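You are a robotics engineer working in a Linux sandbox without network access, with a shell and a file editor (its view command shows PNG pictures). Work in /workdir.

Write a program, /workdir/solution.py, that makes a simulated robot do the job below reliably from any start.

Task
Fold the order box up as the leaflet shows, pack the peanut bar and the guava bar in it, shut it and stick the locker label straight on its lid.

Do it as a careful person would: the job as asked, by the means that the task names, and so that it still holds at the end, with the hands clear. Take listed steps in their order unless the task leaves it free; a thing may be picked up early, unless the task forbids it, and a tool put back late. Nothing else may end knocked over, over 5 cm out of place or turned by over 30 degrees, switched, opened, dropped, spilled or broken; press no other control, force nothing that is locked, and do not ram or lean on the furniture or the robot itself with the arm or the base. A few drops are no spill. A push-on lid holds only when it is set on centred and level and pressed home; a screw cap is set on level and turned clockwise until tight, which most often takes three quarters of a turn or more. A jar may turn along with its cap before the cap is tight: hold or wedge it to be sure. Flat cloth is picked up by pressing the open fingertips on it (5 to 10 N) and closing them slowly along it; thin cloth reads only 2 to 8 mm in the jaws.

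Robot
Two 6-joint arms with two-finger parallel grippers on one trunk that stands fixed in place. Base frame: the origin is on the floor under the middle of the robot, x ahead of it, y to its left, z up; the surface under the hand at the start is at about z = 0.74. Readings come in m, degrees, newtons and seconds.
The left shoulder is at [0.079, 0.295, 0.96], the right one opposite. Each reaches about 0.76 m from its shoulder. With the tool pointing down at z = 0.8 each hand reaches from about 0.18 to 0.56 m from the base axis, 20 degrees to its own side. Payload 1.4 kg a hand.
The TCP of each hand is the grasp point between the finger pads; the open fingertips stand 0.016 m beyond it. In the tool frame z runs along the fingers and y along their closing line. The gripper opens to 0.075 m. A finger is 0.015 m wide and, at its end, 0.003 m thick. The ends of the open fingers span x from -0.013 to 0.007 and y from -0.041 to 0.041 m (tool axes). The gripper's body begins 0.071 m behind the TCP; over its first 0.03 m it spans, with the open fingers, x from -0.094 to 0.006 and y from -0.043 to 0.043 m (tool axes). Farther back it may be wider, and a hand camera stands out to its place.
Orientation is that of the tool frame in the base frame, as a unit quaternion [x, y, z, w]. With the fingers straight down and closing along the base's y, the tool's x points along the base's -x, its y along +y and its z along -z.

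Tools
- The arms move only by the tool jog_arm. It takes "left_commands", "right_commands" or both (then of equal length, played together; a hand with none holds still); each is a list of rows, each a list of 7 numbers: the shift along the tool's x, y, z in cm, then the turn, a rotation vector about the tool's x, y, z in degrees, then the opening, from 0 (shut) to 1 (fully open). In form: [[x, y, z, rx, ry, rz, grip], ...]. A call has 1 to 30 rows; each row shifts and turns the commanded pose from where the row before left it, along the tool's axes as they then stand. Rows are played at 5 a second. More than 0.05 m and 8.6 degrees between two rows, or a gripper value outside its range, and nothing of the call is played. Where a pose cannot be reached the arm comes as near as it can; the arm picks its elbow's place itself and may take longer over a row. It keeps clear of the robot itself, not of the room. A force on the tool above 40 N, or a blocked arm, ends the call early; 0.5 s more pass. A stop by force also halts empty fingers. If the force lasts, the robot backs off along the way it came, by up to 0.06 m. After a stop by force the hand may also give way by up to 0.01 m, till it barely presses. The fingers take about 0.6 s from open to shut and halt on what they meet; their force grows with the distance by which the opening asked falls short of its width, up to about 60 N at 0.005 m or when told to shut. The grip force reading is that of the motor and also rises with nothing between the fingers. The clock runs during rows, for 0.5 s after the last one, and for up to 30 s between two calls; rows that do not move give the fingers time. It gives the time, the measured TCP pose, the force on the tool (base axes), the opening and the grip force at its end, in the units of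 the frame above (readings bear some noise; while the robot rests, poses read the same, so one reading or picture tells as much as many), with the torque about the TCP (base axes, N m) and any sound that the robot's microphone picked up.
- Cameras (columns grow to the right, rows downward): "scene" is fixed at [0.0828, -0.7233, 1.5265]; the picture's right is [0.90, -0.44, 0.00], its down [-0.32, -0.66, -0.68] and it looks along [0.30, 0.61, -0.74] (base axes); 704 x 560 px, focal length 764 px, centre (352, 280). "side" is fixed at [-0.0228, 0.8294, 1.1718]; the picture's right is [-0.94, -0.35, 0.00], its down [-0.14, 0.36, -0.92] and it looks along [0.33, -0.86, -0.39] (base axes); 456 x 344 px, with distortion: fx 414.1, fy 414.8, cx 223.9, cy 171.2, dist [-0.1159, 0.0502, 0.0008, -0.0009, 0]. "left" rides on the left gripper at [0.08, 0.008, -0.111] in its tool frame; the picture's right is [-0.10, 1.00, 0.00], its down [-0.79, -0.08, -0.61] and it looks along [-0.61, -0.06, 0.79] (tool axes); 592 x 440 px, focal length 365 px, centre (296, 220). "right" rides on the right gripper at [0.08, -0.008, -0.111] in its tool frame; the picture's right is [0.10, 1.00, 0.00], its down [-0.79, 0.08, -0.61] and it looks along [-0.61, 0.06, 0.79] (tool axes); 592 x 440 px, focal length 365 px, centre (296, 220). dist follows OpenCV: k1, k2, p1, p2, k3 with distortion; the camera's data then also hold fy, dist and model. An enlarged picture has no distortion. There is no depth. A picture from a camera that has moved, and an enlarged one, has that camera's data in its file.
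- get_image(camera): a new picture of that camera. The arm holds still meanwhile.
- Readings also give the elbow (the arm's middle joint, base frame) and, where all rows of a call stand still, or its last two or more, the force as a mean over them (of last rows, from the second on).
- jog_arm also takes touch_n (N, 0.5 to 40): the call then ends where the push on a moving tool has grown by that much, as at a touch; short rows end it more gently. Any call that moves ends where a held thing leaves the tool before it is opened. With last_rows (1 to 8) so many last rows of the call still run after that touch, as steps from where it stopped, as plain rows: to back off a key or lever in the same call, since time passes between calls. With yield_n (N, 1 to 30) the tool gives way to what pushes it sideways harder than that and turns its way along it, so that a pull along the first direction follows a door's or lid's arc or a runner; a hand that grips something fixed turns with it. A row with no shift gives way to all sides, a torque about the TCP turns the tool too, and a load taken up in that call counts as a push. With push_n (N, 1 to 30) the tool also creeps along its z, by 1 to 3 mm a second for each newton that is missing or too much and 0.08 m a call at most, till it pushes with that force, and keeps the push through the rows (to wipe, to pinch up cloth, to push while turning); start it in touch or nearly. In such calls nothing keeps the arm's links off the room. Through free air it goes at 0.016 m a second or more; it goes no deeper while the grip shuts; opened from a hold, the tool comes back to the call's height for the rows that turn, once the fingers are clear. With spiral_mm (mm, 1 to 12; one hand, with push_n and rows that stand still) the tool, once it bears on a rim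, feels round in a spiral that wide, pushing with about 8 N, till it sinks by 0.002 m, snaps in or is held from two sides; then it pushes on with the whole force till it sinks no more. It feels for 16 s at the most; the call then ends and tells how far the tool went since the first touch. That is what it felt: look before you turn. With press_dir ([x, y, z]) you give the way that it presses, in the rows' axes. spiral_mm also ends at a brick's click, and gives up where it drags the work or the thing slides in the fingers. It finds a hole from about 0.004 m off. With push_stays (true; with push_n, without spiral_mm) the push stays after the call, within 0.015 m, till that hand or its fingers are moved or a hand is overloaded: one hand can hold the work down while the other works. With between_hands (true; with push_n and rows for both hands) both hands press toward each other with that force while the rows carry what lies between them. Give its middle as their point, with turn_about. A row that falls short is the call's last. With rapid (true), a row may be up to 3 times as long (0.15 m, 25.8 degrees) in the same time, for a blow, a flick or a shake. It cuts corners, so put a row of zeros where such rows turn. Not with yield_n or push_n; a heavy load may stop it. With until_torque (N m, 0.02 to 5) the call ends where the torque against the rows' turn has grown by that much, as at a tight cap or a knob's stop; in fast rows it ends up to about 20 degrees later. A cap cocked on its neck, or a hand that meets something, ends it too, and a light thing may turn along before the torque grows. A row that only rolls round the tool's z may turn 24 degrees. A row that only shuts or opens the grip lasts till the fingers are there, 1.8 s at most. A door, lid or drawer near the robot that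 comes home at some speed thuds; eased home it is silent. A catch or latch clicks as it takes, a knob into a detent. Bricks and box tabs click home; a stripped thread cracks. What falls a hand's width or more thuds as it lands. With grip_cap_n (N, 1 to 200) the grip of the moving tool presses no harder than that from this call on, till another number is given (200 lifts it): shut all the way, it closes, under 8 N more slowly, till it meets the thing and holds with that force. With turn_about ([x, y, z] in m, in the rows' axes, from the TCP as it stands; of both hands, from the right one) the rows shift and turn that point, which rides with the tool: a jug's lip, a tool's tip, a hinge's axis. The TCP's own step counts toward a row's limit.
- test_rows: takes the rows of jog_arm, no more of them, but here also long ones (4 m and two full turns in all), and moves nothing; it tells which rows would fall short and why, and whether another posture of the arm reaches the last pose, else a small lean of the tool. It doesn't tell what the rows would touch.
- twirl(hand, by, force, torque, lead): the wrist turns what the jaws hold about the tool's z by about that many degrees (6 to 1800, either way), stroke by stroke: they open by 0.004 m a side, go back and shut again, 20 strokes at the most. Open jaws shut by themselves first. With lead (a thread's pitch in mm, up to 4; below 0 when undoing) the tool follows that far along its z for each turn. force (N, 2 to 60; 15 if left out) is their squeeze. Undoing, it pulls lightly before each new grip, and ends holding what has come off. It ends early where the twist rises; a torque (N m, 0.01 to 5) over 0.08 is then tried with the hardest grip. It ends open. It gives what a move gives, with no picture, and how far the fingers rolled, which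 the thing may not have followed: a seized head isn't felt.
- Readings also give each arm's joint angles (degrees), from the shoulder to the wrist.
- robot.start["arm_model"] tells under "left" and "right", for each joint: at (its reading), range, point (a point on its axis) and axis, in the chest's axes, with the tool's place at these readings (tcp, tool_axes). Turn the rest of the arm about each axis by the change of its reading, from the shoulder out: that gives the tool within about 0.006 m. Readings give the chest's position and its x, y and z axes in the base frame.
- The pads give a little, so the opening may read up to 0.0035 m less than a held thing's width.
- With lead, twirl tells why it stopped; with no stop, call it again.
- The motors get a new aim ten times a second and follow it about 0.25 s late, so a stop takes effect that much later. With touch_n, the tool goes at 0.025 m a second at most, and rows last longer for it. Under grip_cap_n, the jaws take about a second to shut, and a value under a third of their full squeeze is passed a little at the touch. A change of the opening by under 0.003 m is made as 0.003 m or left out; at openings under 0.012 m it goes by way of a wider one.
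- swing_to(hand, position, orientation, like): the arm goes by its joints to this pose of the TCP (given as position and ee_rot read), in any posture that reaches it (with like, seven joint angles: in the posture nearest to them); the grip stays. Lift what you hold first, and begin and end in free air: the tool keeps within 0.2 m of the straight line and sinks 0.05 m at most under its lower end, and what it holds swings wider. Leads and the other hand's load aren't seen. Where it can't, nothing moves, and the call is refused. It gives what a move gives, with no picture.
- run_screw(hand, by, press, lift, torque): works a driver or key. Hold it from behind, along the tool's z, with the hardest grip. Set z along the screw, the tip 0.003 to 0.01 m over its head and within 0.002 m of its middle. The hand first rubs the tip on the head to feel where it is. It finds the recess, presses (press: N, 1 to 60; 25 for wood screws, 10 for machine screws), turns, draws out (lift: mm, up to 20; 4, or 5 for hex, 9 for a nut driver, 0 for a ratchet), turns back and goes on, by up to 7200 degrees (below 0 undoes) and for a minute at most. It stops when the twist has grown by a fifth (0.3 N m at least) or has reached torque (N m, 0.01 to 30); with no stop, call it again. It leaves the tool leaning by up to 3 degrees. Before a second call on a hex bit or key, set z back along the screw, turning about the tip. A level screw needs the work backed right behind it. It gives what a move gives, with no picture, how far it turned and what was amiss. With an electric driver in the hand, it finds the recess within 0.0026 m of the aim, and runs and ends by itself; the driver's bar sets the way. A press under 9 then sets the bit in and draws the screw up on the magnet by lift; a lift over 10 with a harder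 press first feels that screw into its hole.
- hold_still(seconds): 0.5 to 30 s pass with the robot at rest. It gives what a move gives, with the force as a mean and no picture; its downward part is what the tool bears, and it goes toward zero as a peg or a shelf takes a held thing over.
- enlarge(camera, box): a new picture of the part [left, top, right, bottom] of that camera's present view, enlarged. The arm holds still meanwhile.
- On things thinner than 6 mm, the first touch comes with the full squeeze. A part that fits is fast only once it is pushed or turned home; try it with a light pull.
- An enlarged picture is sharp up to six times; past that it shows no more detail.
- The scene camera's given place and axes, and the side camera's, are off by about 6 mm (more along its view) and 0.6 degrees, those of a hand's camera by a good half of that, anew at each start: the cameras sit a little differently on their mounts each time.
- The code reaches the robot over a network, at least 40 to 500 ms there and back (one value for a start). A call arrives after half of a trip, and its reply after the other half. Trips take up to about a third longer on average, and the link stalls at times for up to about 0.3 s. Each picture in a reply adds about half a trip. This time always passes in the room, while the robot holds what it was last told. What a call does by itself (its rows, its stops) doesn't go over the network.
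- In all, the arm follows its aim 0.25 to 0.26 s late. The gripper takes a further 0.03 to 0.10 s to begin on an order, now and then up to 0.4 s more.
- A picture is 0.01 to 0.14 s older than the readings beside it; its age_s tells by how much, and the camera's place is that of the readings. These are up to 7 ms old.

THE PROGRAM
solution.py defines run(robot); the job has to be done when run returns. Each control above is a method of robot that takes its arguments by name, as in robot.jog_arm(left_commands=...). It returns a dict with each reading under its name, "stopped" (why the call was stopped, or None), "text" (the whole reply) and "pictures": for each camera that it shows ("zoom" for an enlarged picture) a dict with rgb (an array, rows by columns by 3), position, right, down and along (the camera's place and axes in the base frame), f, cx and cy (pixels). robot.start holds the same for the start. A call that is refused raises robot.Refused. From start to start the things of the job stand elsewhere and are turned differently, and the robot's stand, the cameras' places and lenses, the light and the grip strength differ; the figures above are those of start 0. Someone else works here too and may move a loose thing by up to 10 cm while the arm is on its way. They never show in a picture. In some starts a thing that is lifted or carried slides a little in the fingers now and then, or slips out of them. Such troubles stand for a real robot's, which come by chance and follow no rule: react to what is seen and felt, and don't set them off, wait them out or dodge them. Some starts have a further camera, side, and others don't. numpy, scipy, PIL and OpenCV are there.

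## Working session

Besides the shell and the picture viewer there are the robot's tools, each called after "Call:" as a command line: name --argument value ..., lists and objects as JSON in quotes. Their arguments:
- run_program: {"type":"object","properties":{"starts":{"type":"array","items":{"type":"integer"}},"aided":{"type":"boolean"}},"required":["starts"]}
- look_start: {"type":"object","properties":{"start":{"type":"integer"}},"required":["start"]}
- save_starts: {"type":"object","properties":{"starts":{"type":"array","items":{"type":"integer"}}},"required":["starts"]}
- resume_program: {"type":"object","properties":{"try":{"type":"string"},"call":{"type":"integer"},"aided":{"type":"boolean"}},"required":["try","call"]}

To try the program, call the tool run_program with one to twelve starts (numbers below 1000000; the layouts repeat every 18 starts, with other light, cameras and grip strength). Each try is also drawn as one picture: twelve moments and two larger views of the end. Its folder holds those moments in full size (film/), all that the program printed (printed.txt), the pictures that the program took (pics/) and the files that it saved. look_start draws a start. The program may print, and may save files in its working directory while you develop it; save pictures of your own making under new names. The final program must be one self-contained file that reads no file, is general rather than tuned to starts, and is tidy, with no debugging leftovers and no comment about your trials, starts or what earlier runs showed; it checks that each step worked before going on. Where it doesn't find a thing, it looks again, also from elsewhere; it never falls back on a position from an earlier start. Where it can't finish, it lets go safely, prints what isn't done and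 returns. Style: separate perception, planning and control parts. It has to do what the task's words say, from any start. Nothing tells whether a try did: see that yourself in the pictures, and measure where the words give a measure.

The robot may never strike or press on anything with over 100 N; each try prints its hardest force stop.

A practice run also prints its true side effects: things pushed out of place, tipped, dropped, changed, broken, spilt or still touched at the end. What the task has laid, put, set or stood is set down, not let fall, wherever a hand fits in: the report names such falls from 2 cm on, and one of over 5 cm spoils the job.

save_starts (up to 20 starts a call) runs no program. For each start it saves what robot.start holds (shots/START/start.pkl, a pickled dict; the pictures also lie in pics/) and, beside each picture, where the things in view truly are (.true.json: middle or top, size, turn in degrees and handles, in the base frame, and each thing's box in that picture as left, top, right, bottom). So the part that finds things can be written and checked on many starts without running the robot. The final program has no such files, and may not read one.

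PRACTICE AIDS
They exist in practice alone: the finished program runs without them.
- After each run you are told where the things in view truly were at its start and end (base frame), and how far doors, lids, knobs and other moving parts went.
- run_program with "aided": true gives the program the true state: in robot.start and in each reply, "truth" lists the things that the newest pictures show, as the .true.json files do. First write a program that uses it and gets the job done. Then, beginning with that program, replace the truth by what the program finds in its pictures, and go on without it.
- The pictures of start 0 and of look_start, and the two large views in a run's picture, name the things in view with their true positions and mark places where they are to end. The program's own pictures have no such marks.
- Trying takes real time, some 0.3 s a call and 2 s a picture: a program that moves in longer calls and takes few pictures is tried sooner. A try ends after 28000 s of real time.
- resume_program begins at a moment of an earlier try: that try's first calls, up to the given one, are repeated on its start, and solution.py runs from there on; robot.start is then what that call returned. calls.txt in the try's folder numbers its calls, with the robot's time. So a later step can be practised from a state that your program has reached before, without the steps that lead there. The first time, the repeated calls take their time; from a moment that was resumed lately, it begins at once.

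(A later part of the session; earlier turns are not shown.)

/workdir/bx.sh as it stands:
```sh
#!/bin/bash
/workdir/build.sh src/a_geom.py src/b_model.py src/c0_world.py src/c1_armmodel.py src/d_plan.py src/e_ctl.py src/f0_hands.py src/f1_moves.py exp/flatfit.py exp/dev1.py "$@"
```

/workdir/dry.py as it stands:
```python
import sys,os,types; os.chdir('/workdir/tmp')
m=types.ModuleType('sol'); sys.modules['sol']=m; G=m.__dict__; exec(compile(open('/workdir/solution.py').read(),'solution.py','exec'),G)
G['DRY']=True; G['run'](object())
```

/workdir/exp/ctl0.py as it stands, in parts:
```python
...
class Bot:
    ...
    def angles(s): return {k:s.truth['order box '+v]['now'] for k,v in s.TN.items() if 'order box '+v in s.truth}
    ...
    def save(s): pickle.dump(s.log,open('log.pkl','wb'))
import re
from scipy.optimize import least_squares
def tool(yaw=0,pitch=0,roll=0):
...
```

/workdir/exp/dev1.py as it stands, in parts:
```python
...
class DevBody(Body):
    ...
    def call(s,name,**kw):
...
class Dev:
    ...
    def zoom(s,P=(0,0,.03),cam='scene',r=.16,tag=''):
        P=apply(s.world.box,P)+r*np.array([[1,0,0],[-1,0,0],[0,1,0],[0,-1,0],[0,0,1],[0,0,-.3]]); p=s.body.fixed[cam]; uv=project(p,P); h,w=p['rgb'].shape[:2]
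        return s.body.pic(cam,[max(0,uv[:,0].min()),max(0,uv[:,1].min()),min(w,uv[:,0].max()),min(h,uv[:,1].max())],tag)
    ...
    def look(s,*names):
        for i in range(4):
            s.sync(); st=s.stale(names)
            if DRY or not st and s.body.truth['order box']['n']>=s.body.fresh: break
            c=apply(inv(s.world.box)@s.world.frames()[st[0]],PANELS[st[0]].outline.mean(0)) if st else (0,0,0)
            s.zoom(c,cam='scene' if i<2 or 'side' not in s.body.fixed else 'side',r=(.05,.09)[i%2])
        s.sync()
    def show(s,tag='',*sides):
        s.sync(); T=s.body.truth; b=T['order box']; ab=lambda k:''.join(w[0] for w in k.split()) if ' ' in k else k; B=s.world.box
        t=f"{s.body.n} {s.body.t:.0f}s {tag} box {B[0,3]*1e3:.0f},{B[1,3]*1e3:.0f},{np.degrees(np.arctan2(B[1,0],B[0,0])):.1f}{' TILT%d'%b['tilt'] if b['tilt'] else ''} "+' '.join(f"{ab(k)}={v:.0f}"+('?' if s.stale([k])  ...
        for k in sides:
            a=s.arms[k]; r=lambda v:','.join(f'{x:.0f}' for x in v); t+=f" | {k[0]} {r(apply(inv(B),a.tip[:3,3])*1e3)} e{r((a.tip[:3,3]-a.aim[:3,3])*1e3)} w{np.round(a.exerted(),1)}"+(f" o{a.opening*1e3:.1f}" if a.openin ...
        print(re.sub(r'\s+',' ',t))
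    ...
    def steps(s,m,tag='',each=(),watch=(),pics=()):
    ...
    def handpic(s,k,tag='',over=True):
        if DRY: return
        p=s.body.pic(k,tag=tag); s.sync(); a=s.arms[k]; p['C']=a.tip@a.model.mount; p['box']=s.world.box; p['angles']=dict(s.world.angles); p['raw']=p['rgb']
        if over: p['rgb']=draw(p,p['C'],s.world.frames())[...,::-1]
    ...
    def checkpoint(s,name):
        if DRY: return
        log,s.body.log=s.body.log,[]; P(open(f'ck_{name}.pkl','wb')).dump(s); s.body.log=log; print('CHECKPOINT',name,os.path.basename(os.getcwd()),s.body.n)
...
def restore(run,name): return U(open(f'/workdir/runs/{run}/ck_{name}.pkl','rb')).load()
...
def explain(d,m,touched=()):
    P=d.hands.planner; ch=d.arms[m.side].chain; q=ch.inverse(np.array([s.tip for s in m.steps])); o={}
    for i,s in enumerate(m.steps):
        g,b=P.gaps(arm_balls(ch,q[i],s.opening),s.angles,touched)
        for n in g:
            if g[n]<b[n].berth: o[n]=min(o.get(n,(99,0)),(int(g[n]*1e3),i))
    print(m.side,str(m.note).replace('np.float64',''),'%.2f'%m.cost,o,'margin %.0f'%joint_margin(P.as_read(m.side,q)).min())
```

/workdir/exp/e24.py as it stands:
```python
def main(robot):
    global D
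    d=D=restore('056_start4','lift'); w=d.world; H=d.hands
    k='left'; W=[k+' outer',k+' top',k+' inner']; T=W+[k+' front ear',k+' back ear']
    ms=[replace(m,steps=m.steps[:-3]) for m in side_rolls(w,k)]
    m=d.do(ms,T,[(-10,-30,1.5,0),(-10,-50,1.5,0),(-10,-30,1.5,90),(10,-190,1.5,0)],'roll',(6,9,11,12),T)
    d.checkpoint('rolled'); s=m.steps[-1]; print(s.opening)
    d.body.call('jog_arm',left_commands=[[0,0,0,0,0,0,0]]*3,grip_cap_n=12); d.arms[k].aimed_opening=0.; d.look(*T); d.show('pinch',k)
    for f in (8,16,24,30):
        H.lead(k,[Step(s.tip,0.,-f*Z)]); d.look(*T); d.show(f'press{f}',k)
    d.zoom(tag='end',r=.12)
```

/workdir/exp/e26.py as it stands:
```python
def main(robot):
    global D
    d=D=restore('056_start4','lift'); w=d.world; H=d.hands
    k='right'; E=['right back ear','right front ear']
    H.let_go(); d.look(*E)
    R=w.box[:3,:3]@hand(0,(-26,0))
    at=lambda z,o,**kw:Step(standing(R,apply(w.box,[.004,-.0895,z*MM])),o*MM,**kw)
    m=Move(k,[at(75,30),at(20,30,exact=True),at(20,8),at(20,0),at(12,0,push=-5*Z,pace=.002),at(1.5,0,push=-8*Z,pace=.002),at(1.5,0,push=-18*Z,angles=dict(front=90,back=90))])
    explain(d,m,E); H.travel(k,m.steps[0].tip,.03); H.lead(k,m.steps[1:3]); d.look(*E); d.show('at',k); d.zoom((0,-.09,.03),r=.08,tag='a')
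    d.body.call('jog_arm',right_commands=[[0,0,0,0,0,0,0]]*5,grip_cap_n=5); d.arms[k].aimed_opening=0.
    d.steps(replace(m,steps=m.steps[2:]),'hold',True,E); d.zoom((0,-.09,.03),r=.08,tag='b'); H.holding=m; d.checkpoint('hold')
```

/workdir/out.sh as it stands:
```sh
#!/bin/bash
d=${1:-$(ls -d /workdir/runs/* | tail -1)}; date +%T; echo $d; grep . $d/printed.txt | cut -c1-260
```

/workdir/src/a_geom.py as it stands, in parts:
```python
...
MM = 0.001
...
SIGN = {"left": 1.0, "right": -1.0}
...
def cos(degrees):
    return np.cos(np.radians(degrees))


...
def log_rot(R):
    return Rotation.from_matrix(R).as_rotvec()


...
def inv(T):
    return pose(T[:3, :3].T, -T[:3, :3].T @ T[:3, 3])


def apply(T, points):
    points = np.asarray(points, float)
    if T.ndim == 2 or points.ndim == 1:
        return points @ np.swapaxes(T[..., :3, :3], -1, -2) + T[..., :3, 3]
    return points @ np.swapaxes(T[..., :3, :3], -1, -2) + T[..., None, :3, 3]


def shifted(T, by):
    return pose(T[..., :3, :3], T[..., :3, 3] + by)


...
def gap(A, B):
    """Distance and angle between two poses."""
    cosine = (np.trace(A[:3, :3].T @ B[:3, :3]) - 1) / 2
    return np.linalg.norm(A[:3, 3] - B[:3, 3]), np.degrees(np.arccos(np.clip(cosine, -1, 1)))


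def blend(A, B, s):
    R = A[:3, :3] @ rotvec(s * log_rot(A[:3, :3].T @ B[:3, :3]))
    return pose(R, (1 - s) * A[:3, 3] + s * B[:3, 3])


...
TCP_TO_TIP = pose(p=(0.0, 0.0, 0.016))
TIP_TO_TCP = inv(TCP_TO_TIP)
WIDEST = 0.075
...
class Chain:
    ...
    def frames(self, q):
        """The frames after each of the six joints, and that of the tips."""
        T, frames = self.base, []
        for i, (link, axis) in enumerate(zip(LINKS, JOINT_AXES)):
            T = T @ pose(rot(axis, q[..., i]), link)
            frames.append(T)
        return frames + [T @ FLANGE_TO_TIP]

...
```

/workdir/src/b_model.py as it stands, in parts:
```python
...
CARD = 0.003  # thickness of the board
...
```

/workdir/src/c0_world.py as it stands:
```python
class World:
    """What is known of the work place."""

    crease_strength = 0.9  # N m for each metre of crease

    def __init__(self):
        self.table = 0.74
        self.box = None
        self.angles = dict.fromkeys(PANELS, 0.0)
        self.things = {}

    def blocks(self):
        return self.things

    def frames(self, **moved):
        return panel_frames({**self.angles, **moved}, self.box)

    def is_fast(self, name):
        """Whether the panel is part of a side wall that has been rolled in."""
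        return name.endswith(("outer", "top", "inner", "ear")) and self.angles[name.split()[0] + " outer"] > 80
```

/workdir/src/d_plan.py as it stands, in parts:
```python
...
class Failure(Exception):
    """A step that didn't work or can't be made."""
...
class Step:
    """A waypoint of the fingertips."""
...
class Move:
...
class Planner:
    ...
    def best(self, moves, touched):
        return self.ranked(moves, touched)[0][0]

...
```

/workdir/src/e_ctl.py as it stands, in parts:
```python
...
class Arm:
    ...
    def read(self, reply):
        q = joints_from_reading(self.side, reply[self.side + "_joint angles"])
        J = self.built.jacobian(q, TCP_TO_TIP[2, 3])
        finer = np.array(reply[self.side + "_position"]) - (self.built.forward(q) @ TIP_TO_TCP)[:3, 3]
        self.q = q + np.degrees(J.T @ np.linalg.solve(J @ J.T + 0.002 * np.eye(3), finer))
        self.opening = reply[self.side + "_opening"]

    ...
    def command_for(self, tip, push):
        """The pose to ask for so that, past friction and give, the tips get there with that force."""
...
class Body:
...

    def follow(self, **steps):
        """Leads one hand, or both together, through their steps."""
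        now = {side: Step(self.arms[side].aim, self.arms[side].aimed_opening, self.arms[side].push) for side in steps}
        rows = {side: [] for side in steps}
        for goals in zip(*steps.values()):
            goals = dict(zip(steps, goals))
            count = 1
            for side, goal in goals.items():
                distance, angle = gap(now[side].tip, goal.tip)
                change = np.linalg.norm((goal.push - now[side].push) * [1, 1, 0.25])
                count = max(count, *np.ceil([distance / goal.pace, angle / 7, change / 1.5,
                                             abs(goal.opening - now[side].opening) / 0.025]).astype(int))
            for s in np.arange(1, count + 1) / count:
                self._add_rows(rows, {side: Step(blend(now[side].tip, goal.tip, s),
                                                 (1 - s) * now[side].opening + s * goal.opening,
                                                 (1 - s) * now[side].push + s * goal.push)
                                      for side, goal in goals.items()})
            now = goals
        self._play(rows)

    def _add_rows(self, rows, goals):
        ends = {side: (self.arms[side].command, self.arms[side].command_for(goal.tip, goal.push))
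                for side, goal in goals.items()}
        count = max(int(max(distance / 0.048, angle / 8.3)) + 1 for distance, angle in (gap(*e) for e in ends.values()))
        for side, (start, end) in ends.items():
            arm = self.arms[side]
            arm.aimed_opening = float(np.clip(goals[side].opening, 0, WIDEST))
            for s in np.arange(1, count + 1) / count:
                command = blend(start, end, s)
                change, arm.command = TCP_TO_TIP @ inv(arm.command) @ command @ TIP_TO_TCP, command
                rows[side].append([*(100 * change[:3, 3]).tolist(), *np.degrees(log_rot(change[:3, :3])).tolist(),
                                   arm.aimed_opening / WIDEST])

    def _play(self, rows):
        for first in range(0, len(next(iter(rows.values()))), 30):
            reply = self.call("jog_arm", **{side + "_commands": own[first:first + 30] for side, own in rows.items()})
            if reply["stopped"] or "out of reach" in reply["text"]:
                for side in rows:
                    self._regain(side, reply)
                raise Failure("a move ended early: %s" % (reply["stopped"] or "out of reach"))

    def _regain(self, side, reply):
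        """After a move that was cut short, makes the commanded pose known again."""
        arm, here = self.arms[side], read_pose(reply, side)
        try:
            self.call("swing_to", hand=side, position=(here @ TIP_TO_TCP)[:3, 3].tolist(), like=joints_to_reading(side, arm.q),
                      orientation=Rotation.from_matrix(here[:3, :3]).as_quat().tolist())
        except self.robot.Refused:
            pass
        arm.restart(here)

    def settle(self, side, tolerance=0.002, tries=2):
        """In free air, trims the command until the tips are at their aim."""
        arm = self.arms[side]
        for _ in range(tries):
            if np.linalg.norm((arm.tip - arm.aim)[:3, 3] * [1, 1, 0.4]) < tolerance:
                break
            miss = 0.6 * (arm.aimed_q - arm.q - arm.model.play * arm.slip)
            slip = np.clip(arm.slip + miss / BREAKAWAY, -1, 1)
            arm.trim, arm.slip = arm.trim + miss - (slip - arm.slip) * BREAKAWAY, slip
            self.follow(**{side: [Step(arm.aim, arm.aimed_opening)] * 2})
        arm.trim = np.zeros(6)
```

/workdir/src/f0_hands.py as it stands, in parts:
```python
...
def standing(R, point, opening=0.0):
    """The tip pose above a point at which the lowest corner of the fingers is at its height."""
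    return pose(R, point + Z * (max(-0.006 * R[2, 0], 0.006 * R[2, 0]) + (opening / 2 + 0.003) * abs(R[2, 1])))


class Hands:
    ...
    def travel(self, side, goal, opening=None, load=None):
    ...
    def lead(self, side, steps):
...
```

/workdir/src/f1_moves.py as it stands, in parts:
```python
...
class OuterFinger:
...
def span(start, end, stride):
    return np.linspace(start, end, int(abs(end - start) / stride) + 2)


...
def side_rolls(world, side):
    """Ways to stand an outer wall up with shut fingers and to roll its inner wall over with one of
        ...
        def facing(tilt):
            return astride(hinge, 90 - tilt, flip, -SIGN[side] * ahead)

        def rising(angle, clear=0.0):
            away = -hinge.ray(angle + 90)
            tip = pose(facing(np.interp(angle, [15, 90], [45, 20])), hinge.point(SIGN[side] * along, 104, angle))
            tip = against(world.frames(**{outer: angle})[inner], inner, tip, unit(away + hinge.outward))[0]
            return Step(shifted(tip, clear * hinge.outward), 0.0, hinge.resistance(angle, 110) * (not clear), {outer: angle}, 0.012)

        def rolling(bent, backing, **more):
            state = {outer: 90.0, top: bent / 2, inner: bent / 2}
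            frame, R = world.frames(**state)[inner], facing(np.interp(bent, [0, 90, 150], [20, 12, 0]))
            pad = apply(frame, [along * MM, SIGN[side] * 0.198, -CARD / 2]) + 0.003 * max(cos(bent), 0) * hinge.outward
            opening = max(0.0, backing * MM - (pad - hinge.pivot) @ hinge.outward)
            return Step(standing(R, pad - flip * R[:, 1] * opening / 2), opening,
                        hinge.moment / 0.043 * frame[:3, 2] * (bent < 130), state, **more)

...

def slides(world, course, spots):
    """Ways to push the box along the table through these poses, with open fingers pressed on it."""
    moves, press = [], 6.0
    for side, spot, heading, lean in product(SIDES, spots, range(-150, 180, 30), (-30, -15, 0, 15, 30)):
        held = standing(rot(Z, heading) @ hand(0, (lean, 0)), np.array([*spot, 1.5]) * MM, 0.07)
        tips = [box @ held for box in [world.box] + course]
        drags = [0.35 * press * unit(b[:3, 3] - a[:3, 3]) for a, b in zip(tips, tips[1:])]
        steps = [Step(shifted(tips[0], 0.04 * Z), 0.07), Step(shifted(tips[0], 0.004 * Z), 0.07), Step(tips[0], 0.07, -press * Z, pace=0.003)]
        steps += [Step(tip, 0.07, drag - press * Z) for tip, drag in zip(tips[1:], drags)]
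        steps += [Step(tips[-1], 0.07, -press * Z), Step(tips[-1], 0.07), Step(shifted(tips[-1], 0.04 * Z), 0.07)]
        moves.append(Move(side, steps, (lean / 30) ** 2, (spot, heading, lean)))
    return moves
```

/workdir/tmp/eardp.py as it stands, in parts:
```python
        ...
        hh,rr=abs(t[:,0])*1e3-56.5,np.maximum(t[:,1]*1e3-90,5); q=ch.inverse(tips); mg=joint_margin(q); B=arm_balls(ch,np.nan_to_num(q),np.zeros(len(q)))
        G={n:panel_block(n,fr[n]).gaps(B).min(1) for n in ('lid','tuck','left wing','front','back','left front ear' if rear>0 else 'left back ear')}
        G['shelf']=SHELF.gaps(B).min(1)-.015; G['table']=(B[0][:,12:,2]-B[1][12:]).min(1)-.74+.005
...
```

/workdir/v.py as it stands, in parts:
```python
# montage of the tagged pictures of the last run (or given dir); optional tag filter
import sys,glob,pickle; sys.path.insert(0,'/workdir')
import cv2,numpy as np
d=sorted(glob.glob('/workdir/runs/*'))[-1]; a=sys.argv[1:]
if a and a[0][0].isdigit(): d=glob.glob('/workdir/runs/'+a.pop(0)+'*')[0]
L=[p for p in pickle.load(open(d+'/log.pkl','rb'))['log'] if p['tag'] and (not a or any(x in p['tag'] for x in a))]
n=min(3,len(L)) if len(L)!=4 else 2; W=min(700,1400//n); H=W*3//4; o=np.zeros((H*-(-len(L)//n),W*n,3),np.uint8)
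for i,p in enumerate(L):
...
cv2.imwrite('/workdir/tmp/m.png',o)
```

View /workdir/tmp/m.png

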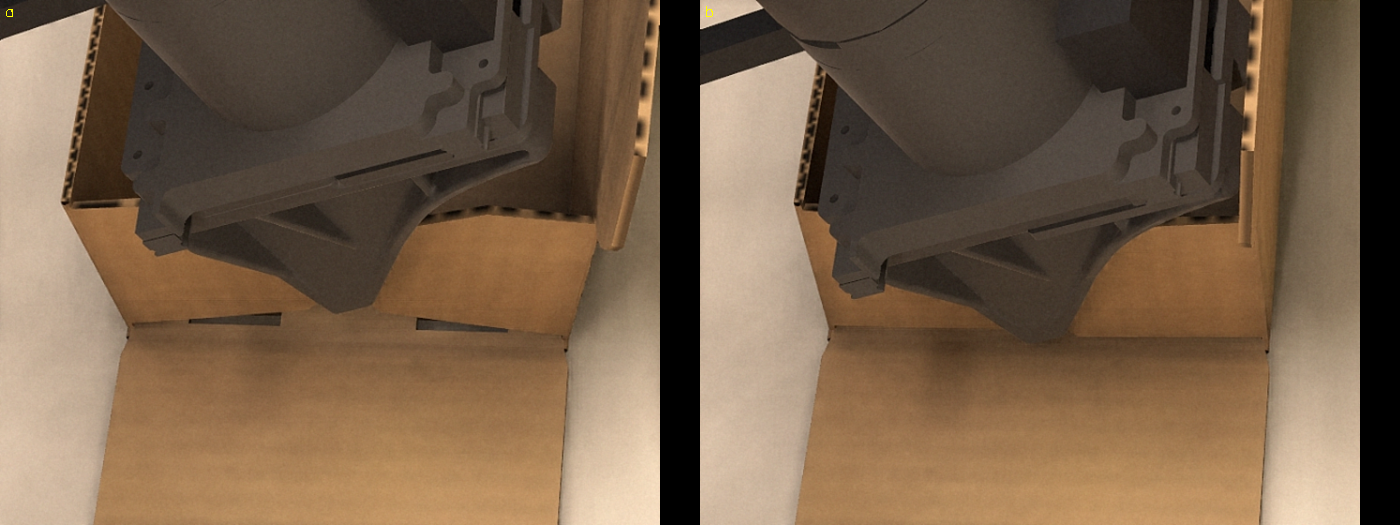

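```bash
cd /workdir && cat > exp/e27.py <<'E'
def main(robot):
    global D
    d=D=restore('060_start4','hold'); w=d.world; H=d.hands
    d.body.call('jog_arm',right_commands=[[0,0,0,0,0,0,0]]*2,grip_cap_n=200)
    k='left'; W=[k+' outer',k+' top',k+' inner']; T=W+[k+' front ear',k+' back ear']
    ms=[replace(m,steps=m.steps[:-3]) for m in side_rolls(w,k)]
    m=H.planner.best(ms,T); explain(d,m,T); H.travel(k,m.steps[0].tip,0.)
    d.steps(m,'roll',(5,6,7,8,9,10,11,12),T+['left wing'])
    d.checkpoint('rolled'); s=m.steps[-1]
    d.body.call('jog_arm',left_commands=[[0,0,0,0,0,0,0]]*3,grip_cap_n=8); d.arms[k].aimed_opening=0.; d.look(*T); d.show('pinch',k)
    for f in (4,8,12):
        H.lead(k,[Step(s.tip,0.,-f*Z)]); d.look(*T); d.show(f'press{f}',k)
    d.zoom(tag='end',r=.12)
E
./bx.sh exp/e27.py && python3 dry.py | head -3
```

```text
left (-1, 24, -10) 4.02 {'tuck': (-2, 13), 'left wing': (5, 10), 'lid': (4, 9)} margin 22
153 449s pinch box 348,34,0.2 front=88 back=92 lid=1? tuck=1? lfe=80? lbe=90? lo=90 lt=90 li=90 rfe=90 rbe=90 | l -10,88,21 e0,-2,1 w[ 0.2 0. -0.7] o9.8
154 449s press4 box 348,34,0.2 front=88 back=92 lid=1? tuck=1? lfe=80? lbe=90? lo=90 lt=90 li=90 rfe=90 rbe=90 | l -10,88,21 e0,-2,1 w[ 0.2 0. -4.7]
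```

Call:
resume_program --try "060_start4" --call 141 --aided true

```text
start 4: the program ran to its end; ended at 472 s after 17 calls; force stops 0; side effects: ob box is still touched; ob box right front ear is still touched; ob box right back ear is still touched; ob box left side is still touched; ob box left inner is still touched; ob box right dust is still touched; picture: runs/061_start4/film.png
truly, at the start (base frame, m): order box middle [0.365, 0.065, 0.741], turned -96.0 degrees; peanut bar middle [0.58, 0.353, 0.748], turned 123.0 degrees; order box inside top [0.369, 0.064, 0.743], turned -96.0 degrees; guava bar middle [0.319, 0.309, 0.748], turned 105.0 degrees; locker label middle [0.524, -0.265, 0.815], turned -123.0 degrees; order box right front ear middle [0.269, -0.04, 0.741], turned to -0.0 degrees (shut 90.0, open 0.0); order box right outer wall middle [0.352, -0.057, 0.741], turned to -0.0 degrees (shut 90.0, open 0.0); order box right wall top middle [0.348, -0.089, 0.741], turned to 0.0 degrees (shut 90.0, open 0.0); order box right inner wall middle [0.345, -0.121, 0.741], turned to 0.0 degrees (shut 90.0, open 0.0); order box front wall middle [0.281, 0.074, 0.741], turned to 0.0 degrees (shut 90.0, open 0.0); order box left front ear middle [0.294, 0.188, 0.741], turned to -0.0 degrees (shut 90.0, open 0.0); order box left inner wall middle [0.386, 0.25, 0.741], turned to 0.0 degrees (shut 90.0, open 0.0); order box left wall top middle [0.382, 0.219, 0.741], turned to 0.0 degrees (shut 90.0, open 0.0); order box left outer wall middle [0.379, 0.186, 0.741], turned to -0.0 degrees (shut 90.0, open 0.0); order box right back ear middle [0.436, -0.059, 0.741], turned to 0.0 degrees (shut 90.0, open 0.0); order box back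 wall middle [0.45, 0.055, 0.741], turned to -0.0 degrees (shut 90.0, open 0.0)
truly, at the end (base frame, m): order box middle [0.349, 0.034, 0.741], turned -90.0 degrees; peanut bar middle [0.58, 0.353, 0.748], turned 123.0 degrees; order box inside top [0.353, 0.034, 0.743], turned -90.0 degrees; guava bar middle [0.319, 0.309, 0.748], turned 105.0 degrees; locker label middle [0.524, -0.265, 0.815], turned -123.0 degrees; order box left inner wall middle [0.348, 0.12, 0.773], turned to 110.3 degrees (shut 90.0, open 0.0); order box left front ear middle [0.316, 0.124, 0.77], turned to 90.0 degrees (shut 90.0, open 0.0); order box left outer wall middle [0.348, 0.127, 0.771], turned to 90.4 degrees (shut 90.0, open 0.0); order box left wall top middle [0.348, 0.124, 0.801], turned to 68.6 degrees (shut 90.0, open 0.0); order box right front ear middle [0.317, -0.056, 0.77], turned to 90.2 degrees (shut 90.0, open 0.0); order box right outer wall middle [0.35, -0.088, 0.742], turned to 0.2 degrees (shut 90.0, open 0.0); order box right back ear middle [0.38, -0.055, 0.769], turned to 90.2 degrees (shut 90.0, open 0.0); order box left back ear middle [0.379, 0.124, 0.769], turned to 89.9 degrees (shut 90.0, open 0.0); order box right wall top middle [0.35, -0.121, 0.742], turned to -0.2 degrees (shut 90.0, open 0.0); order box right inner wall middle [0.35, -0.152, 0.742], turned to 0.2 degrees (shut 90.0, open 0.0); order box front wall middle [0.291, 0.034, 0.77], turned to 88.2 degrees (shut 90.0, open 0.0)
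truly, parts that move: order box right front ear turns from 90 (shut) to 0 (open) degrees: -0 at the start, -0 to 91.1 on the way, 90.2 at the end; order box right outer wall turns from 90 (shut) to 0 (open) degrees: -0 at the start, -0 to 0.2 on the way, 0.2 at the end; order box right wall top turns from 90 (shut) to 0 (open) degrees: 0 at the start, -0.2 to 0 on the way, -0.2 at the end; order box right inner wall turns from 90 (shut) to 0 (open) degrees: 0 at the start, 0 to 0.2 on the way, 0.2 at the end; order box front wall turns from 90 (shut) to 0 (open) degrees: 0 at the start, 0 to 88.4 on the way, 88.2 at the end; order box left front ear turns from 90 (shut) to 0 (open) degrees: -0 at the start, -0 to 90.3 on the way, 90 at the end; order box left inner wall turns from 90 (shut) to 0 (open) degrees: 0 at the start, 0 to 110.3 on the way, 110.3 at the end; order box left wall top turns from 90 (shut) to 0 (open) degrees: 0 at the start, 0 to 79.7 on the way, 68.6 at the end
```

```bash
cd /workdir && ./out.sh; python3 v.py
```

```text
08:21:50
/workdir/runs/061_start4
left (-1, 24, -10) 4.02 {'tuck': (-2, 13), 'left wing': (5, 10), 'lid': (4, 9)} margin 22
148 458s roll5 box 349,34,0.3 front=88 back=92 lid=1? tuck=1? lfe=88 lbe=90? lo=70 lt=6 li=6 rfe=90 rbe=90 | l -11,123,100 e-1,-1,0 w[-0.3 0. 0.3]
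149 459s roll6 box 349,34,0.0 front=88 back=92 lid=1? tuck=1? lfe=89 lbe=90 lo=88 lt=7 li=6 rfe=90 rbe=90 | l -12,92,105 e-1,-2,1 w[-0.1 -0.1 -0.1]
150 461s roll7 box 349,34,0.0 front=88 back=92 lid=1? tuck=1? lfe=89 lbe=90 lo=88 lt=18 li=15 rfe=90 rbe=90 | l -12,83,100 e-2,3,-3 w[-0.1 -2.3 -0.7] o8.3
151 462s roll8 box 349,34,0.0 front=88 back=92 lid=1? tuck=1? lfe=90 lbe=90 lw=-2 lo=90 lt=41 li=20 rfe=90 rbe=90 | l -10,72,84 e0,-5,1 w[-0.4 0.5 -1.1] o41.2
152 464s roll9 box 349,34,0.0 front=88 back=92 lid=1? tuck=1? lfe=90 lbe=90 lw=-2 lo=86 lt=74 li=19 rfe=90 rbe=90 | l -11,77,60 e-1,-3,-1 w[-0.7 1.6 -0.2] o64.4
153 465s roll10 box 349,34,0.3 front=88 back=92 lid=1? tuck=1? lfe=90 lbe=90 lw=-2 lo=85 lt=80 li=37 rfe=90 rbe=90 | l -12,81,45 e-2,1,-1 w[ 0.2 1.2 -2.2] o60.5
154 466s roll11 box 349,34,0.3 front=88 back=92 lid=1? tuck=1? lfe=90 lbe=90 lw=-2? lo=85 lt=77 li=54 rfe=90 rbe=90 | l -10,77,39 e-0,-1,4 w[ 1.1 -0.2 -3.5] o41.4
155 468s roll12 box 349,34,0.3 front=88 back=92 lid=1? tuck=1? lfe=90 lbe=90 lw=-2? lo=88 lt=76 li=85 rfe=90 rbe=90 | l -9,84,27 e1,1,3 w[ 0.5 -0.4 -2.3] o23.0
  >> 156 stopped in row 1 (left hand): the held thing left the tool; the commanded pose is now the measured one
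EXC Failure('a move ended early: stopped in row 1 (left hand): the held thing left the tool; the commanded pose is now the measured one') [('main', 1378), ('steps', 1310), ('lead', 828), ('follow', 680), ('_play', 701)]Traceback (most recent call last):
  File "/workdir/v.py", line 7, in <module>
    n=min(3,len(L)) if len(L)!=4 else 2; W=min(700,1400//n); H=W*3//4; o=np.zeros((H*-(-len(L)//n),W*n,3),np.uint8)
                                                   ~~~~^^~
ZeroDivisionError: integer division or modulo by zero
```

```bash
cd /workdir && python3 - <<'E'
s=open('src/e_ctl.py').read()
a=s.index('    def follow(self, **steps):'); b=s.index('    def _regain(')
s=s[:a]+'''    def follow(self, **steps):
        """Leads one hand, or both together, through their steps."""
        now = {side: Step(self.arms[side].aim, self.arms[side].aimed_opening, self.arms[side].push) for side in steps}
        course = []
        for goals in zip(*steps.values()):
            goals = dict(zip(steps, goals))
            count = 1
            for side, goal in goals.items():
                distance, angle = gap(now[side].tip, goal.tip)
                change = np.linalg.norm((goal.push - now[side].push) * [1, 1, 0.25])
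                count = max(count, *np.ceil([distance / goal.pace, angle / 7, change / 1.5,
                                             abs(goal.opening - now[side].opening) / 0.025]).astype(int))
            course += [{side: Step(blend(now[side].tip, goal.tip, s), (1 - s) * now[side].opening + s * goal.opening,
                                   (1 - s) * now[side].push + s * goal.push) for side, goal in goals.items()}
                       for s in np.arange(1, count + 1) / count]
            now = goals
        while course:
            course = course[self._play(course):]

    def _rows(self, goals):
        """The rows that take each hand on to its goal."""
        ends = {side: (self.arms[side].command, self.arms[side].command_for(goal.tip, goal.push))
                for side, goal in goals.items()}
        count = max(int(max(distance / 0.048, angle / 8.3)) + 1 for distance, angle in (gap(*e) for e in ends.values()))
        rows = [{} for _ in range(count)]
        for side, (start, end) in ends.items():
            arm = self.arms[side]
            arm.aimed_opening = float(np.clip(goals[side].opening, 0, WIDEST))
            for i, row in enumerate(rows):
                command = blend(start, end, (i + 1) / count)
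                change, arm.command = TCP_TO_TIP @ inv(arm.command) @ command @ TIP_TO_TCP, command
                row[side] = [*(100 * change[:3, 3]).tolist(), *np.degrees(log_rot(change[:3, :3])).tolist(),
                             arm.aimed_opening / WIDEST]
        return rows

    def _play(self, course):
        """Plays as much of the course as one call takes and tells how many of its goals that was."""
        rows, reached = [], []
        while len(rows) < 26 and len(set(reached)) < len(course):
            more = self._rows(course[len(set(reached))])
            rows, reached = rows + more, reached + [len(set(reached)) + 1] * len(more)
        reply = self.call("jog_arm", **{side + "_commands": [row[side] for row in rows] for side in course[0]})
        if not reply["stopped"] and "out of reach" not in reply["text"]:
            return reached[-1]
        for side in course[0]:
            self._regain(side, reply)
        parted = re.search(r"row (\\d+).*left the tool", reply["stopped"] or "")
        if not parted:
            raise Failure("a move ended early: %s" % (reply["stopped"] or "out of reach"))
        return reached[min(int(parted[1]), len(rows)) - 1]

'''+s[b:]
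s=s.replace('''    def settle(self, side''','''    def squeeze(self, side, force=200.0, opening=0.0, rows=4):
        """Shuts the fingers to this opening, with no more than this force from now on."""
        self.arms[side].aimed_opening = opening
        self.call("jog_arm", grip_cap_n=force, **{side + "_commands": [[0.0] * 6 + [opening / WIDEST]] * rows})

    def settle(self, side''')
open('src/e_ctl.py','w').write(s)
s=open('src/a_geom.py').read()
if 'import re' not in s: open('src/a_geom.py','w').write('import re\n'+s)
E
cat > exp/e27.py <<'E'
def main(robot):
    global D
    d=D=restore('060_start4','hold'); w=d.world; H=d.hands
    d.body.squeeze('right')
    k='left'; W=[k+' outer',k+' top',k+' inner']; T=W+[k+' front ear',k+' back ear']
    ms=[replace(m,steps=m.steps[:-3]) for m in side_rolls(w,k)]
    m=H.planner.best(ms,T); explain(d,m,T); H.travel(k,m.steps[0].tip,0.)
    inward=-w.box[:3,1]
    for s in m.steps[10:]: s.push=s.push+2.5*inward
    d.steps(m,'roll',(9,10,11,12),T)
    d.checkpoint('rolled'); s=m.steps[-1]
    d.body.squeeze(k,6); d.look(*T); d.show('pinch',k)
    for dz in (6,12):
        H.lead(k,[Step(shifted(s.tip,-dz*MM*Z),0.,-7*Z,pace=.002)]); d.look(*T); d.show(f'slide{dz}',k)
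    d.handpic('right','end',False)
    H.lead(k,[Step(shifted(s.tip,-dz*MM*Z),.035)]); d.look(*T); d.show(f'open',k)
E
./bx.sh exp/e27.py && python3 dry.py | grep EXC
```

```text
(no output)
```

Call:
resume_program --try "060_start4" --call 141 --aided true

```text
start 4: the program ran to its end; ended at 475 s after 18 calls; force stops 0; side effects: ob box is still touched; ob box right front ear is still touched; ob box right back ear is still touched; ob box left inner is still touched; ob box lid is still touched; picture: runs/062_start4/film.png
truly, at the start (base frame, m): order box middle [0.365, 0.065, 0.741], turned -96.0 degrees; peanut bar middle [0.58, 0.353, 0.748], turned 123.0 degrees; order box inside top [0.369, 0.064, 0.743], turned -96.0 degrees; guava bar middle [0.319, 0.309, 0.748], turned 105.0 degrees; locker label middle [0.524, -0.265, 0.815], turned -123.0 degrees; order box right front ear middle [0.269, -0.04, 0.741], turned to -0.0 degrees (shut 90.0, open 0.0); order box right outer wall middle [0.352, -0.057, 0.741], turned to -0.0 degrees (shut 90.0, open 0.0); order box right wall top middle [0.348, -0.089, 0.741], turned to 0.0 degrees (shut 90.0, open 0.0); order box right inner wall middle [0.345, -0.121, 0.741], turned to 0.0 degrees (shut 90.0, open 0.0); order box front wall middle [0.281, 0.074, 0.741], turned to 0.0 degrees (shut 90.0, open 0.0); order box left front ear middle [0.294, 0.188, 0.741], turned to -0.0 degrees (shut 90.0, open 0.0); order box left inner wall middle [0.386, 0.25, 0.741], turned to 0.0 degrees (shut 90.0, open 0.0); order box left wall top middle [0.382, 0.219, 0.741], turned to 0.0 degrees (shut 90.0, open 0.0); order box left outer wall middle [0.379, 0.186, 0.741], turned to -0.0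 degrees (shut 90.0, open 0.0); order box right back ear middle [0.436, -0.059, 0.741], turned to 0.0 degrees (shut 90.0, open 0.0); order box back wall middle [0.45, 0.055, 0.741], turned to -0.0 degrees (shut 90.0, open 0.0)
truly, at the end (base frame, m): order box middle [0.349, 0.034, 0.741], turned -90.0 degrees; peanut bar middle [0.58, 0.353, 0.748], turned 123.0 degrees; order box inside top [0.353, 0.034, 0.743], turned -90.0 degrees; guava bar middle [0.319, 0.309, 0.748], turned 105.0 degrees; locker label middle [0.524, -0.265, 0.815], turned -123.0 degrees; order box left front ear middle [0.316, 0.124, 0.77], turned to 89.7 degrees (shut 90.0, open 0.0); order box left outer wall middle [0.348, 0.127, 0.771], turned to 90.0 degrees (shut 90.0, open 0.0); order box right front ear middle [0.317, -0.056, 0.77], turned to 90.3 degrees (shut 90.0, open 0.0); order box left inner wall middle [0.348, 0.12, 0.773], turned to 109.4 degrees (shut 90.0, open 0.0); order box right back ear middle [0.38, -0.055, 0.769], turned to 90.3 degrees (shut 90.0, open 0.0); order box right outer wall middle [0.35, -0.088, 0.742], turned to 0.3 degrees (shut 90.0, open 0.0); order box left wall top middle [0.348, 0.124, 0.801], turned to 69.1 degrees (shut 90.0, open 0.0); order box left back ear middle [0.379, 0.124, 0.769], turned to 89.7 degrees (shut 90.0, open 0.0); order box right wall top middle [0.35, -0.121, 0.742], turned to -0.2 degrees (shut 90.0, open 0.0); order box right inner wall middle [0.35, -0.152, 0.742], turned to 0.2 degrees (shut 90.0, open 0.0); order box front wall middle [0.291, 0.034, 0.77], turned to 88.2 degrees (shut 90.0, open 0.0)
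truly, parts that move: order box right front ear turns from 90 (shut) to 0 (open) degrees: -0 at the start, -0 to 90.3 on the way, 90.3 at the end; order box right outer wall turns from 90 (shut) to 0 (open) degrees: -0 at the start, -0 to 0.3 on the way, 0.3 at the end; order box right wall top turns from 90 (shut) to 0 (open) degrees: 0 at the start, -0.2 to 0 on the way, -0.2 at the end; order box right inner wall turns from 90 (shut) to 0 (open) degrees: 0 at the start, 0 to 0.2 on the way, 0.2 at the end; order box front wall turns from 90 (shut) to 0 (open) degrees: 0 at the start, 0 to 88.4 on the way, 88.2 at the end; order box left front ear turns from 90 (shut) to 0 (open) degrees: -0 at the start, -0 to 90.4 on the way, 89.7 at the end; order box left inner wall turns from 90 (shut) to 0 (open) degrees: 0 at the start, 0 to 110.6 on the way, 109.4 at the end; order box left wall top turns from 90 (shut) to 0 (open) degrees: 0 at the start, 0 to 80.4 on the way, 69.1 at the end
```

```bash
cd /workdir && ./out.sh; python3 v.py
```

```text
08:24:02
/workdir/runs/062_start4
left (-1, 24, -10) 4.02 {'tuck': (-2, 13), 'left wing': (5, 10), 'lid': (4, 9)} margin 22
148 460s roll9 box 349,34,0.0 front=88 back=92 lid=1? tuck=1? lfe=90 lbe=90 lw=-2 lo=85 lt=79 li=16 rfe=90 rbe=90 | l -12,78,59 e-1,-2,-2 w[-1.1 1.9 0.5] o65.1
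149 462s roll10 box 349,34,0.3 front=88 back=92 lid=1? tuck=1? lfe=90 lbe=90 lw=-2 lo=84 lt=80 li=31 rfe=90 rbe=90 | l -11,74,46 e-1,-7,1 w[ 0. 0.1 -1.5] o61.0
150 463s roll11 box 349,34,0.3 front=88 back=92 lid=1? tuck=1? lfe=90 lbe=90 lw=-2? lo=86 lt=80 li=50 rfe=90 rbe=90 | l -10,76,39 e0,-2,4 w[ 1.5 -2.7 -3.9] o41.6
151 465s roll12 box 349,34,0.3 front=88 back=91 lid=1? tuck=1? lfe=90 lbe=90 lw=-2? lo=88 lt=77 li=84 rfe=90 rbe=90 | l -7,83,29 e3,-0,4 w[ 0.6 -3.3 -3.2] o22.8
  >> 152 stopped in row 1 (left hand): the held thing left the tool; the commanded pose is now the measured one
154 469s roll13 box 349,34,0.3 front=88 back=91 lid=1? tuck=1? lfe=90 lbe=90 lw=-2? lo=90 lt=70 li=110 rfe=90 rbe=90 | l -6,89,25 e0,0,0 w[ 0.3 -0.2 -1.4] o9.2
CHECKPOINT rolled 062_start4 154
155 470s pinch box 349,34,0.3 front=88 back=91 lid=1? tuck=1? lfe=90 lbe=90 lw=-2? lo=90 lt=70 li=110 rfe=90 rbe=90 | l -6,89,25 e-0,-0,-0 w[ 0.4 -0.2 -1.4] o8.7
156 472s slide6 box 349,34,0.3 front=88 back=91 lid=1? tuck=1? lfe=90 lbe=90 lw=-2? lo=90 lt=70 li=110 rfe=90 rbe=90 | l -6,88,23 e4,-2,9 w[ 2.5 -1.1 -15.2] o8.7
157 474s slide12 box 349,34,0.3 front=88 back=91 lid=1? tuck=1? lfe=90 lbe=90 lw=-2? lo=90 lt=70 li=110 rfe=90 rbe=90 | l -6,88,23 e4,-2,14 w[ 4.9 -2.1 -21.7] o8.7
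159 475s open box 349,34,0.3 front=88 back=91 lid=1? tuck=1? lfe=90 lbe=90 lw=-2? lo=90 lt=69 li=109 rfe=90 rbe=90 | l -15,98,7 e-5,8,-2 w[ 0.6 -1.4 -0.9] o34.7
```

```bash
cd /workdir && cat > exp/e28.py <<'E'
def main(robot):
    global D
    d=D=restore('062_start4','rolled'); w=d.world; H=d.hands
    k='left'; W=[k+' outer',k+' top',k+' inner']; T=W; a=d.arms[k]
    t=a.aim; r=lambda:print('   ',[w.angles[n] for n in W])
    H.lead(k,[Step(t,.016)]); d.look(*T); d.show(f'open',k); r()
    H.lead(k,[Step(t,.035),Step(shifted(t,.05*Z),.035)]); d.look(*T); d.show(f'up',k); r()
    d.handpic('left','end',False)
    if w.angles[k+' outer']>85:
      R=t[:3,:3]; tip=standing(R,apply(w.box,[-.01,.089,.0605]))
      H.lead(k,[Step(shifted(tip,.015*Z),exact=True),Step(tip,pace=.003)])
      for f in (3,8,14):
        H.lead(k,[Step(tip,0.,-f*Z)]); d.look(*T); d.show(f'press{f}',k); r()
E
./bx.sh exp/e28.py && python3 dry.py | grep EXC
```

```text
(no output)
```

Call:
resume_program --try "062_start4" --call 154 --aided true

```text
start 4: the program ran to its end; ended at 474 s after 3 calls; force stops 0; side effects: ob box is still touched; ob box right front ear is still touched; ob box right back ear is still touched; ob box lid is still touched; picture: runs/063_start4/film.png
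truly, at the start (base frame, m): order box middle [0.365, 0.065, 0.741], turned -96.0 degrees; peanut bar middle [0.58, 0.353, 0.748], turned 123.0 degrees; order box inside top [0.369, 0.064, 0.743], turned -96.0 degrees; guava bar middle [0.319, 0.309, 0.748], turned 105.0 degrees; locker label middle [0.524, -0.265, 0.815], turned -123.0 degrees; order box right front ear middle [0.269, -0.04, 0.741], turned to -0.0 degrees (shut 90.0, open 0.0); order box right outer wall middle [0.352, -0.057, 0.741], turned to -0.0 degrees (shut 90.0, open 0.0); order box right wall top middle [0.348, -0.089, 0.741], turned to 0.0 degrees (shut 90.0, open 0.0); order box right inner wall middle [0.345, -0.121, 0.741], turned to 0.0 degrees (shut 90.0, open 0.0); order box front wall middle [0.281, 0.074, 0.741], turned to 0.0 degrees (shut 90.0, open 0.0); order box left front ear middle [0.294, 0.188, 0.741], turned to -0.0 degrees (shut 90.0, open 0.0); order box left inner wall middle [0.386, 0.25, 0.741], turned to 0.0 degrees (shut 90.0, open 0.0); order box left wall top middle [0.382, 0.219, 0.741], turned to 0.0 degrees (shut 90.0, open 0.0); order box left outer wall middle [0.379, 0.186, 0.741], turned to -0.0 degrees (shut 90.0, open 0.0); order box right back ear middle [0.436, -0.059, 0.741], turned to 0.0 degrees (shut 90.0, open 0.0); order box back wall middle [0.45, 0.055, 0.741], turned to -0.0 degrees (shut 90.0, open 0.0)
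truly, at the end (base frame, m): order box middle [0.349, 0.034, 0.741], turned -90.0 degrees; peanut bar middle [0.58, 0.353, 0.748], turned 123.0 degrees; order box inside top [0.353, 0.034, 0.743], turned -90.0 degrees; guava bar middle [0.319, 0.309, 0.748], turned 105.0 degrees; locker label middle [0.524, -0.265, 0.815], turned -123.0 degrees; order box right front ear middle [0.317, -0.056, 0.77], turned to 90.4 degrees (shut 90.0, open 0.0); order box left inner wall middle [0.348, 0.137, 0.805], turned to 62.0 degrees (shut 90.0, open 0.0); order box right back ear middle [0.381, -0.055, 0.769], turned to 90.3 degrees (shut 90.0, open 0.0); order box right outer wall middle [0.35, -0.088, 0.742], turned to 0.3 degrees (shut 90.0, open 0.0); order box left wall top middle [0.348, 0.164, 0.79], turned to 43.9 degrees (shut 90.0, open 0.0); order box left front ear middle [0.316, 0.124, 0.77], turned to 89.8 degrees (shut 90.0, open 0.0); order box right wall top middle [0.35, -0.121, 0.742], turned to -0.2 degrees (shut 90.0, open 0.0); order box left outer wall middle [0.348, 0.146, 0.764], turned to 50.8 degrees (shut 90.0, open 0.0); order box left back ear middle [0.379, 0.125, 0.769], turned to 89.2 degrees (shut 90.0, open 0.0); order box left lid wing middle [0.407, 0.138, 0.855], turned to -1.5 degrees (shut 90.0, open 0.0); order box right inner wall middle [0.35, -0.152, 0.742], turned to 0.2 degrees (shut 90.0, open 0.0)
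truly, parts that move: order box right front ear turns from 90 (shut) to 0 (open) degrees: -0 at the start, -0 to 90.4 on the way, 90.4 at the end; order box right outer wall turns from 90 (shut) to 0 (open) degrees: -0 at the start, -0 to 0.3 on the way, 0.3 at the end; order box right wall top turns from 90 (shut) to 0 (open) degrees: 0 at the start, -0.2 to 0 on the way, -0.2 at the end; order box right inner wall turns from 90 (shut) to 0 (open) degrees: 0 at the start, 0 to 0.2 on the way, 0.2 at the end; order box front wall turns from 90 (shut) to 0 (open) degrees: 0 at the start, 0 to 88.4 on the way, 88.2 at the end; order box left front ear turns from 90 (shut) to 0 (open) degrees: -0 at the start, -0 to 90.4 on the way, 89.8 at the end; order box left inner wall turns from 90 (shut) to 0 (open) degrees: 0 at the start, 0 to 110.6 on the way, 62 at the end; order box left wall top turns from 90 (shut) to 0 (open) degrees: 0 at the start, 0 to 80.4 on the way, 43.9 at the end
```

```bash
cd /workdir && ./out.sh; python3 v.py
```

```text
08:25:54
/workdir/runs/063_start4
155 470s open box 349,34,0.5 front=88 back=91 lid=1? tuck=1? lfe=90 lbe=90 lw=-2? lo=89 lt=68 li=104 rfe=90 rbe=90 | l -6,88,25 e-0,-1,-0 w[-0. 0.2 0.2] o16.3
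    [89.4, 68.5, 104.0]
156 473s up box 349,34,0.4 front=88 back=92 lid=1? tuck=1? lfe=90 lbe=89 lw=-2 lo=51 lt=44 li=62 rfe=90 rbe=90 | l -5,88,77 e1,-1,2 w[ 0.7 -0.2 -1.5] o35.4
    [50.8, 43.9, 62.0]
```

```bash
cd /workdir && python3 - <<'E'
s=open('src/f1_moves.py').read()
a=s.index('        def rolling(bent'); b=s.index('def slides(')
s=s[:a]+'''        def rolling(over, down, radius, backing, inward=0.0, **more):
            state = {outer: 90.0, top: over, inner: down}
            frame, R = world.frames(**state)[inner], facing(np.interp(over + down, [0, 100, 160], [20, 18, 0]))
            pad = apply(frame, [along * MM, SIGN[side] * (158.1 + radius) * MM, -CARD / 2])
            pad = pad + 0.003 * max(cos(over + down), 0) * hinge.outward
            opening = max(0.0, backing * MM - (pad - hinge.pivot) @ hinge.outward) / abs(R[:, 1] @ hinge.outward)
            push = hinge.moment / (radius * MM) * frame[:3, 2]
            if inward:
                push = push * Z - inward * hinge.outward
            return Step(shifted(standing(R, pad), -flip * R[:, 1] * opening / 2), opening, push, state, 0.005, **more)

        start = max(world.angles[outer], 14)
        first = rising(start, 0.025)
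        steps = [Step(shifted(first.tip, 0.03 * Z)), first] + [rising(angle) for angle in span(start, 92, 20)]
        steps += [rolling(20, 10, 36, -10), rolling(50, 10, 30, 10), rolling(85, 15, 26, 20), rolling(90, 30, 25, 2, 3, dwell=8.0)]
        steps += [rolling(90, down, radius, 2, 2) for down, radius in ((50, 28), (70, 33), (84, 38), (90, 42))]
        pinch = replace(steps[-1], opening=0.0, dwell=1.0)
        steps += [pinch, replace(steps[-1], opening=0.035), Step(shifted(pinch.tip, 0.06 * Z), 0.035)]
        moves.append(Move(side, steps, (ahead / 40) ** 2, (flip, ahead, along)))
    return moves


'''+s[b:]
open('src/f1_moves.py','w').write(s)
E
cat > exp/e27.py <<'E'
def main(robot):
    global D
    d=D=restore('060_start4','hold'); w=d.world; H=d.hands
    d.body.squeeze('right')
    k='left'; W=[k+' outer',k+' top',k+' inner']; T=W+[k+' front ear',k+' back ear']
    m=H.planner.best(side_rolls(w,k),T); explain(d,m,T); H.travel(k,m.steps[0].tip,0.)
    d.steps(m,'roll',(8,9,10,12,14,15),T)
    d.checkpoint('rolled')
E
./bx.sh exp/e27.py && python3 dry.py | grep EXC
```

```text
(no output)
```

Call:
resume_program --try "060_start4" --call 141 --aided true

```text
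start 4: the program ran to its end; ended at 482 s after 15 calls; force stops 0; side effects: ob box is still touched; ob box right front ear is still touched; ob box right back ear is still touched; ob box lid is still touched; ob box right dust is still touched; picture: runs/064_start4/film.png
truly, at the start (base frame, m): order box middle [0.365, 0.065, 0.741], turned -96.0 degrees; peanut bar middle [0.58, 0.353, 0.748], turned 123.0 degrees; order box inside top [0.369, 0.064, 0.743], turned -96.0 degrees; guava bar middle [0.319, 0.309, 0.748], turned 105.0 degrees; locker label middle [0.524, -0.265, 0.815], turned -123.0 degrees; order box right front ear middle [0.269, -0.04, 0.741], turned to -0.0 degrees (shut 90.0, open 0.0); order box right outer wall middle [0.352, -0.057, 0.741], turned to -0.0 degrees (shut 90.0, open 0.0); order box right wall top middle [0.348, -0.089, 0.741], turned to 0.0 degrees (shut 90.0, open 0.0); order box right inner wall middle [0.345, -0.121, 0.741], turned to 0.0 degrees (shut 90.0, open 0.0); order box front wall middle [0.281, 0.074, 0.741], turned to 0.0 degrees (shut 90.0, open 0.0); order box left front ear middle [0.294, 0.188, 0.741], turned to -0.0 degrees (shut 90.0, open 0.0); order box left inner wall middle [0.386, 0.25, 0.741], turned to 0.0 degrees (shut 90.0, open 0.0); order box left wall top middle [0.382, 0.219, 0.741], turned to 0.0 degrees (shut 90.0, open 0.0); order box left outer wall middle [0.379, 0.186, 0.741], turned to -0.0 degrees (shut 90.0, open 0.0); order box right back ear middle [0.436, -0.059, 0.741], turned to 0.0 degrees (shut 90.0, open 0.0); order box back wall middle [0.45, 0.055, 0.741], turned to -0.0 degrees (shut 90.0, open 0.0)
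truly, at the end (base frame, m): order box middle [0.349, 0.034, 0.742], turned -90.0 degrees; peanut bar middle [0.58, 0.353, 0.748], turned 123.0 degrees; order box inside top [0.353, 0.034, 0.743], turned -90.0 degrees; guava bar middle [0.319, 0.309, 0.748], turned 105.0 degrees; locker label middle [0.524, -0.265, 0.815], turned -123.0 degrees; order box right front ear middle [0.317, -0.056, 0.77], turned to 90.2 degrees (shut 90.0, open 0.0); order box right outer wall middle [0.35, -0.088, 0.742], turned to 0.2 degrees (shut 90.0, open 0.0); order box right back ear middle [0.38, -0.055, 0.769], turned to 90.2 degrees (shut 90.0, open 0.0); order box left wall top middle [0.348, 0.124, 0.8], turned to 81.3 degrees (shut 90.0, open 0.0); order box left inner wall middle [0.348, 0.098, 0.783], turned to 45.6 degrees (shut 90.0, open 0.0); order box left front ear middle [0.316, 0.124, 0.77], turned to 90.0 degrees (shut 90.0, open 0.0); order box left outer wall middle [0.348, 0.127, 0.771], turned to 90.3 degrees (shut 90.0, open 0.0); order box right wall top middle [0.35, -0.121, 0.742], turned to -0.2 degrees (shut 90.0, open 0.0); order box left lid wing middle [0.406, 0.138, 0.855], turned to -1.5 degrees (shut 90.0, open 0.0); order box left back ear middle [0.379, 0.124, 0.769], turned to 90.0 degrees (shut 90.0, open 0.0); order box right inner wall middle [0.35, -0.152, 0.742], turned to 0.2 degrees (shut 90.0, open 0.0)
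truly, parts that move: order box right front ear turns from 90 (shut) to 0 (open) degrees: -0 at the start, -0 to 90.2 on the way, 90.2 at the end; order box right outer wall turns from 90 (shut) to 0 (open) degrees: -0 at the start, -0 to 0.2 on the way, 0.2 at the end; order box right wall top turns from 90 (shut) to 0 (open) degrees: 0 at the start, -0.2 to 0 on the way, -0.2 at the end; order box right inner wall turns from 90 (shut) to 0 (open) degrees: 0 at the start, 0 to 0.2 on the way, 0.2 at the end; order box front wall turns from 90 (shut) to 0 (open) degrees: 0 at the start, 0 to 88.4 on the way, 88.2 at the end; order box left front ear turns from 90 (shut) to 0 (open) degrees: -0 at the start, -0 to 90.4 on the way, 90 at the end; order box left inner wall turns from 90 (shut) to 0 (open) degrees: 0 at the start, 0 to 81.6 on the way, 45.6 at the end; order box left wall top turns from 90 (shut) to 0 (open) degrees: 0 at the start, 0 to 97 on the way, 81.3 at the end
```

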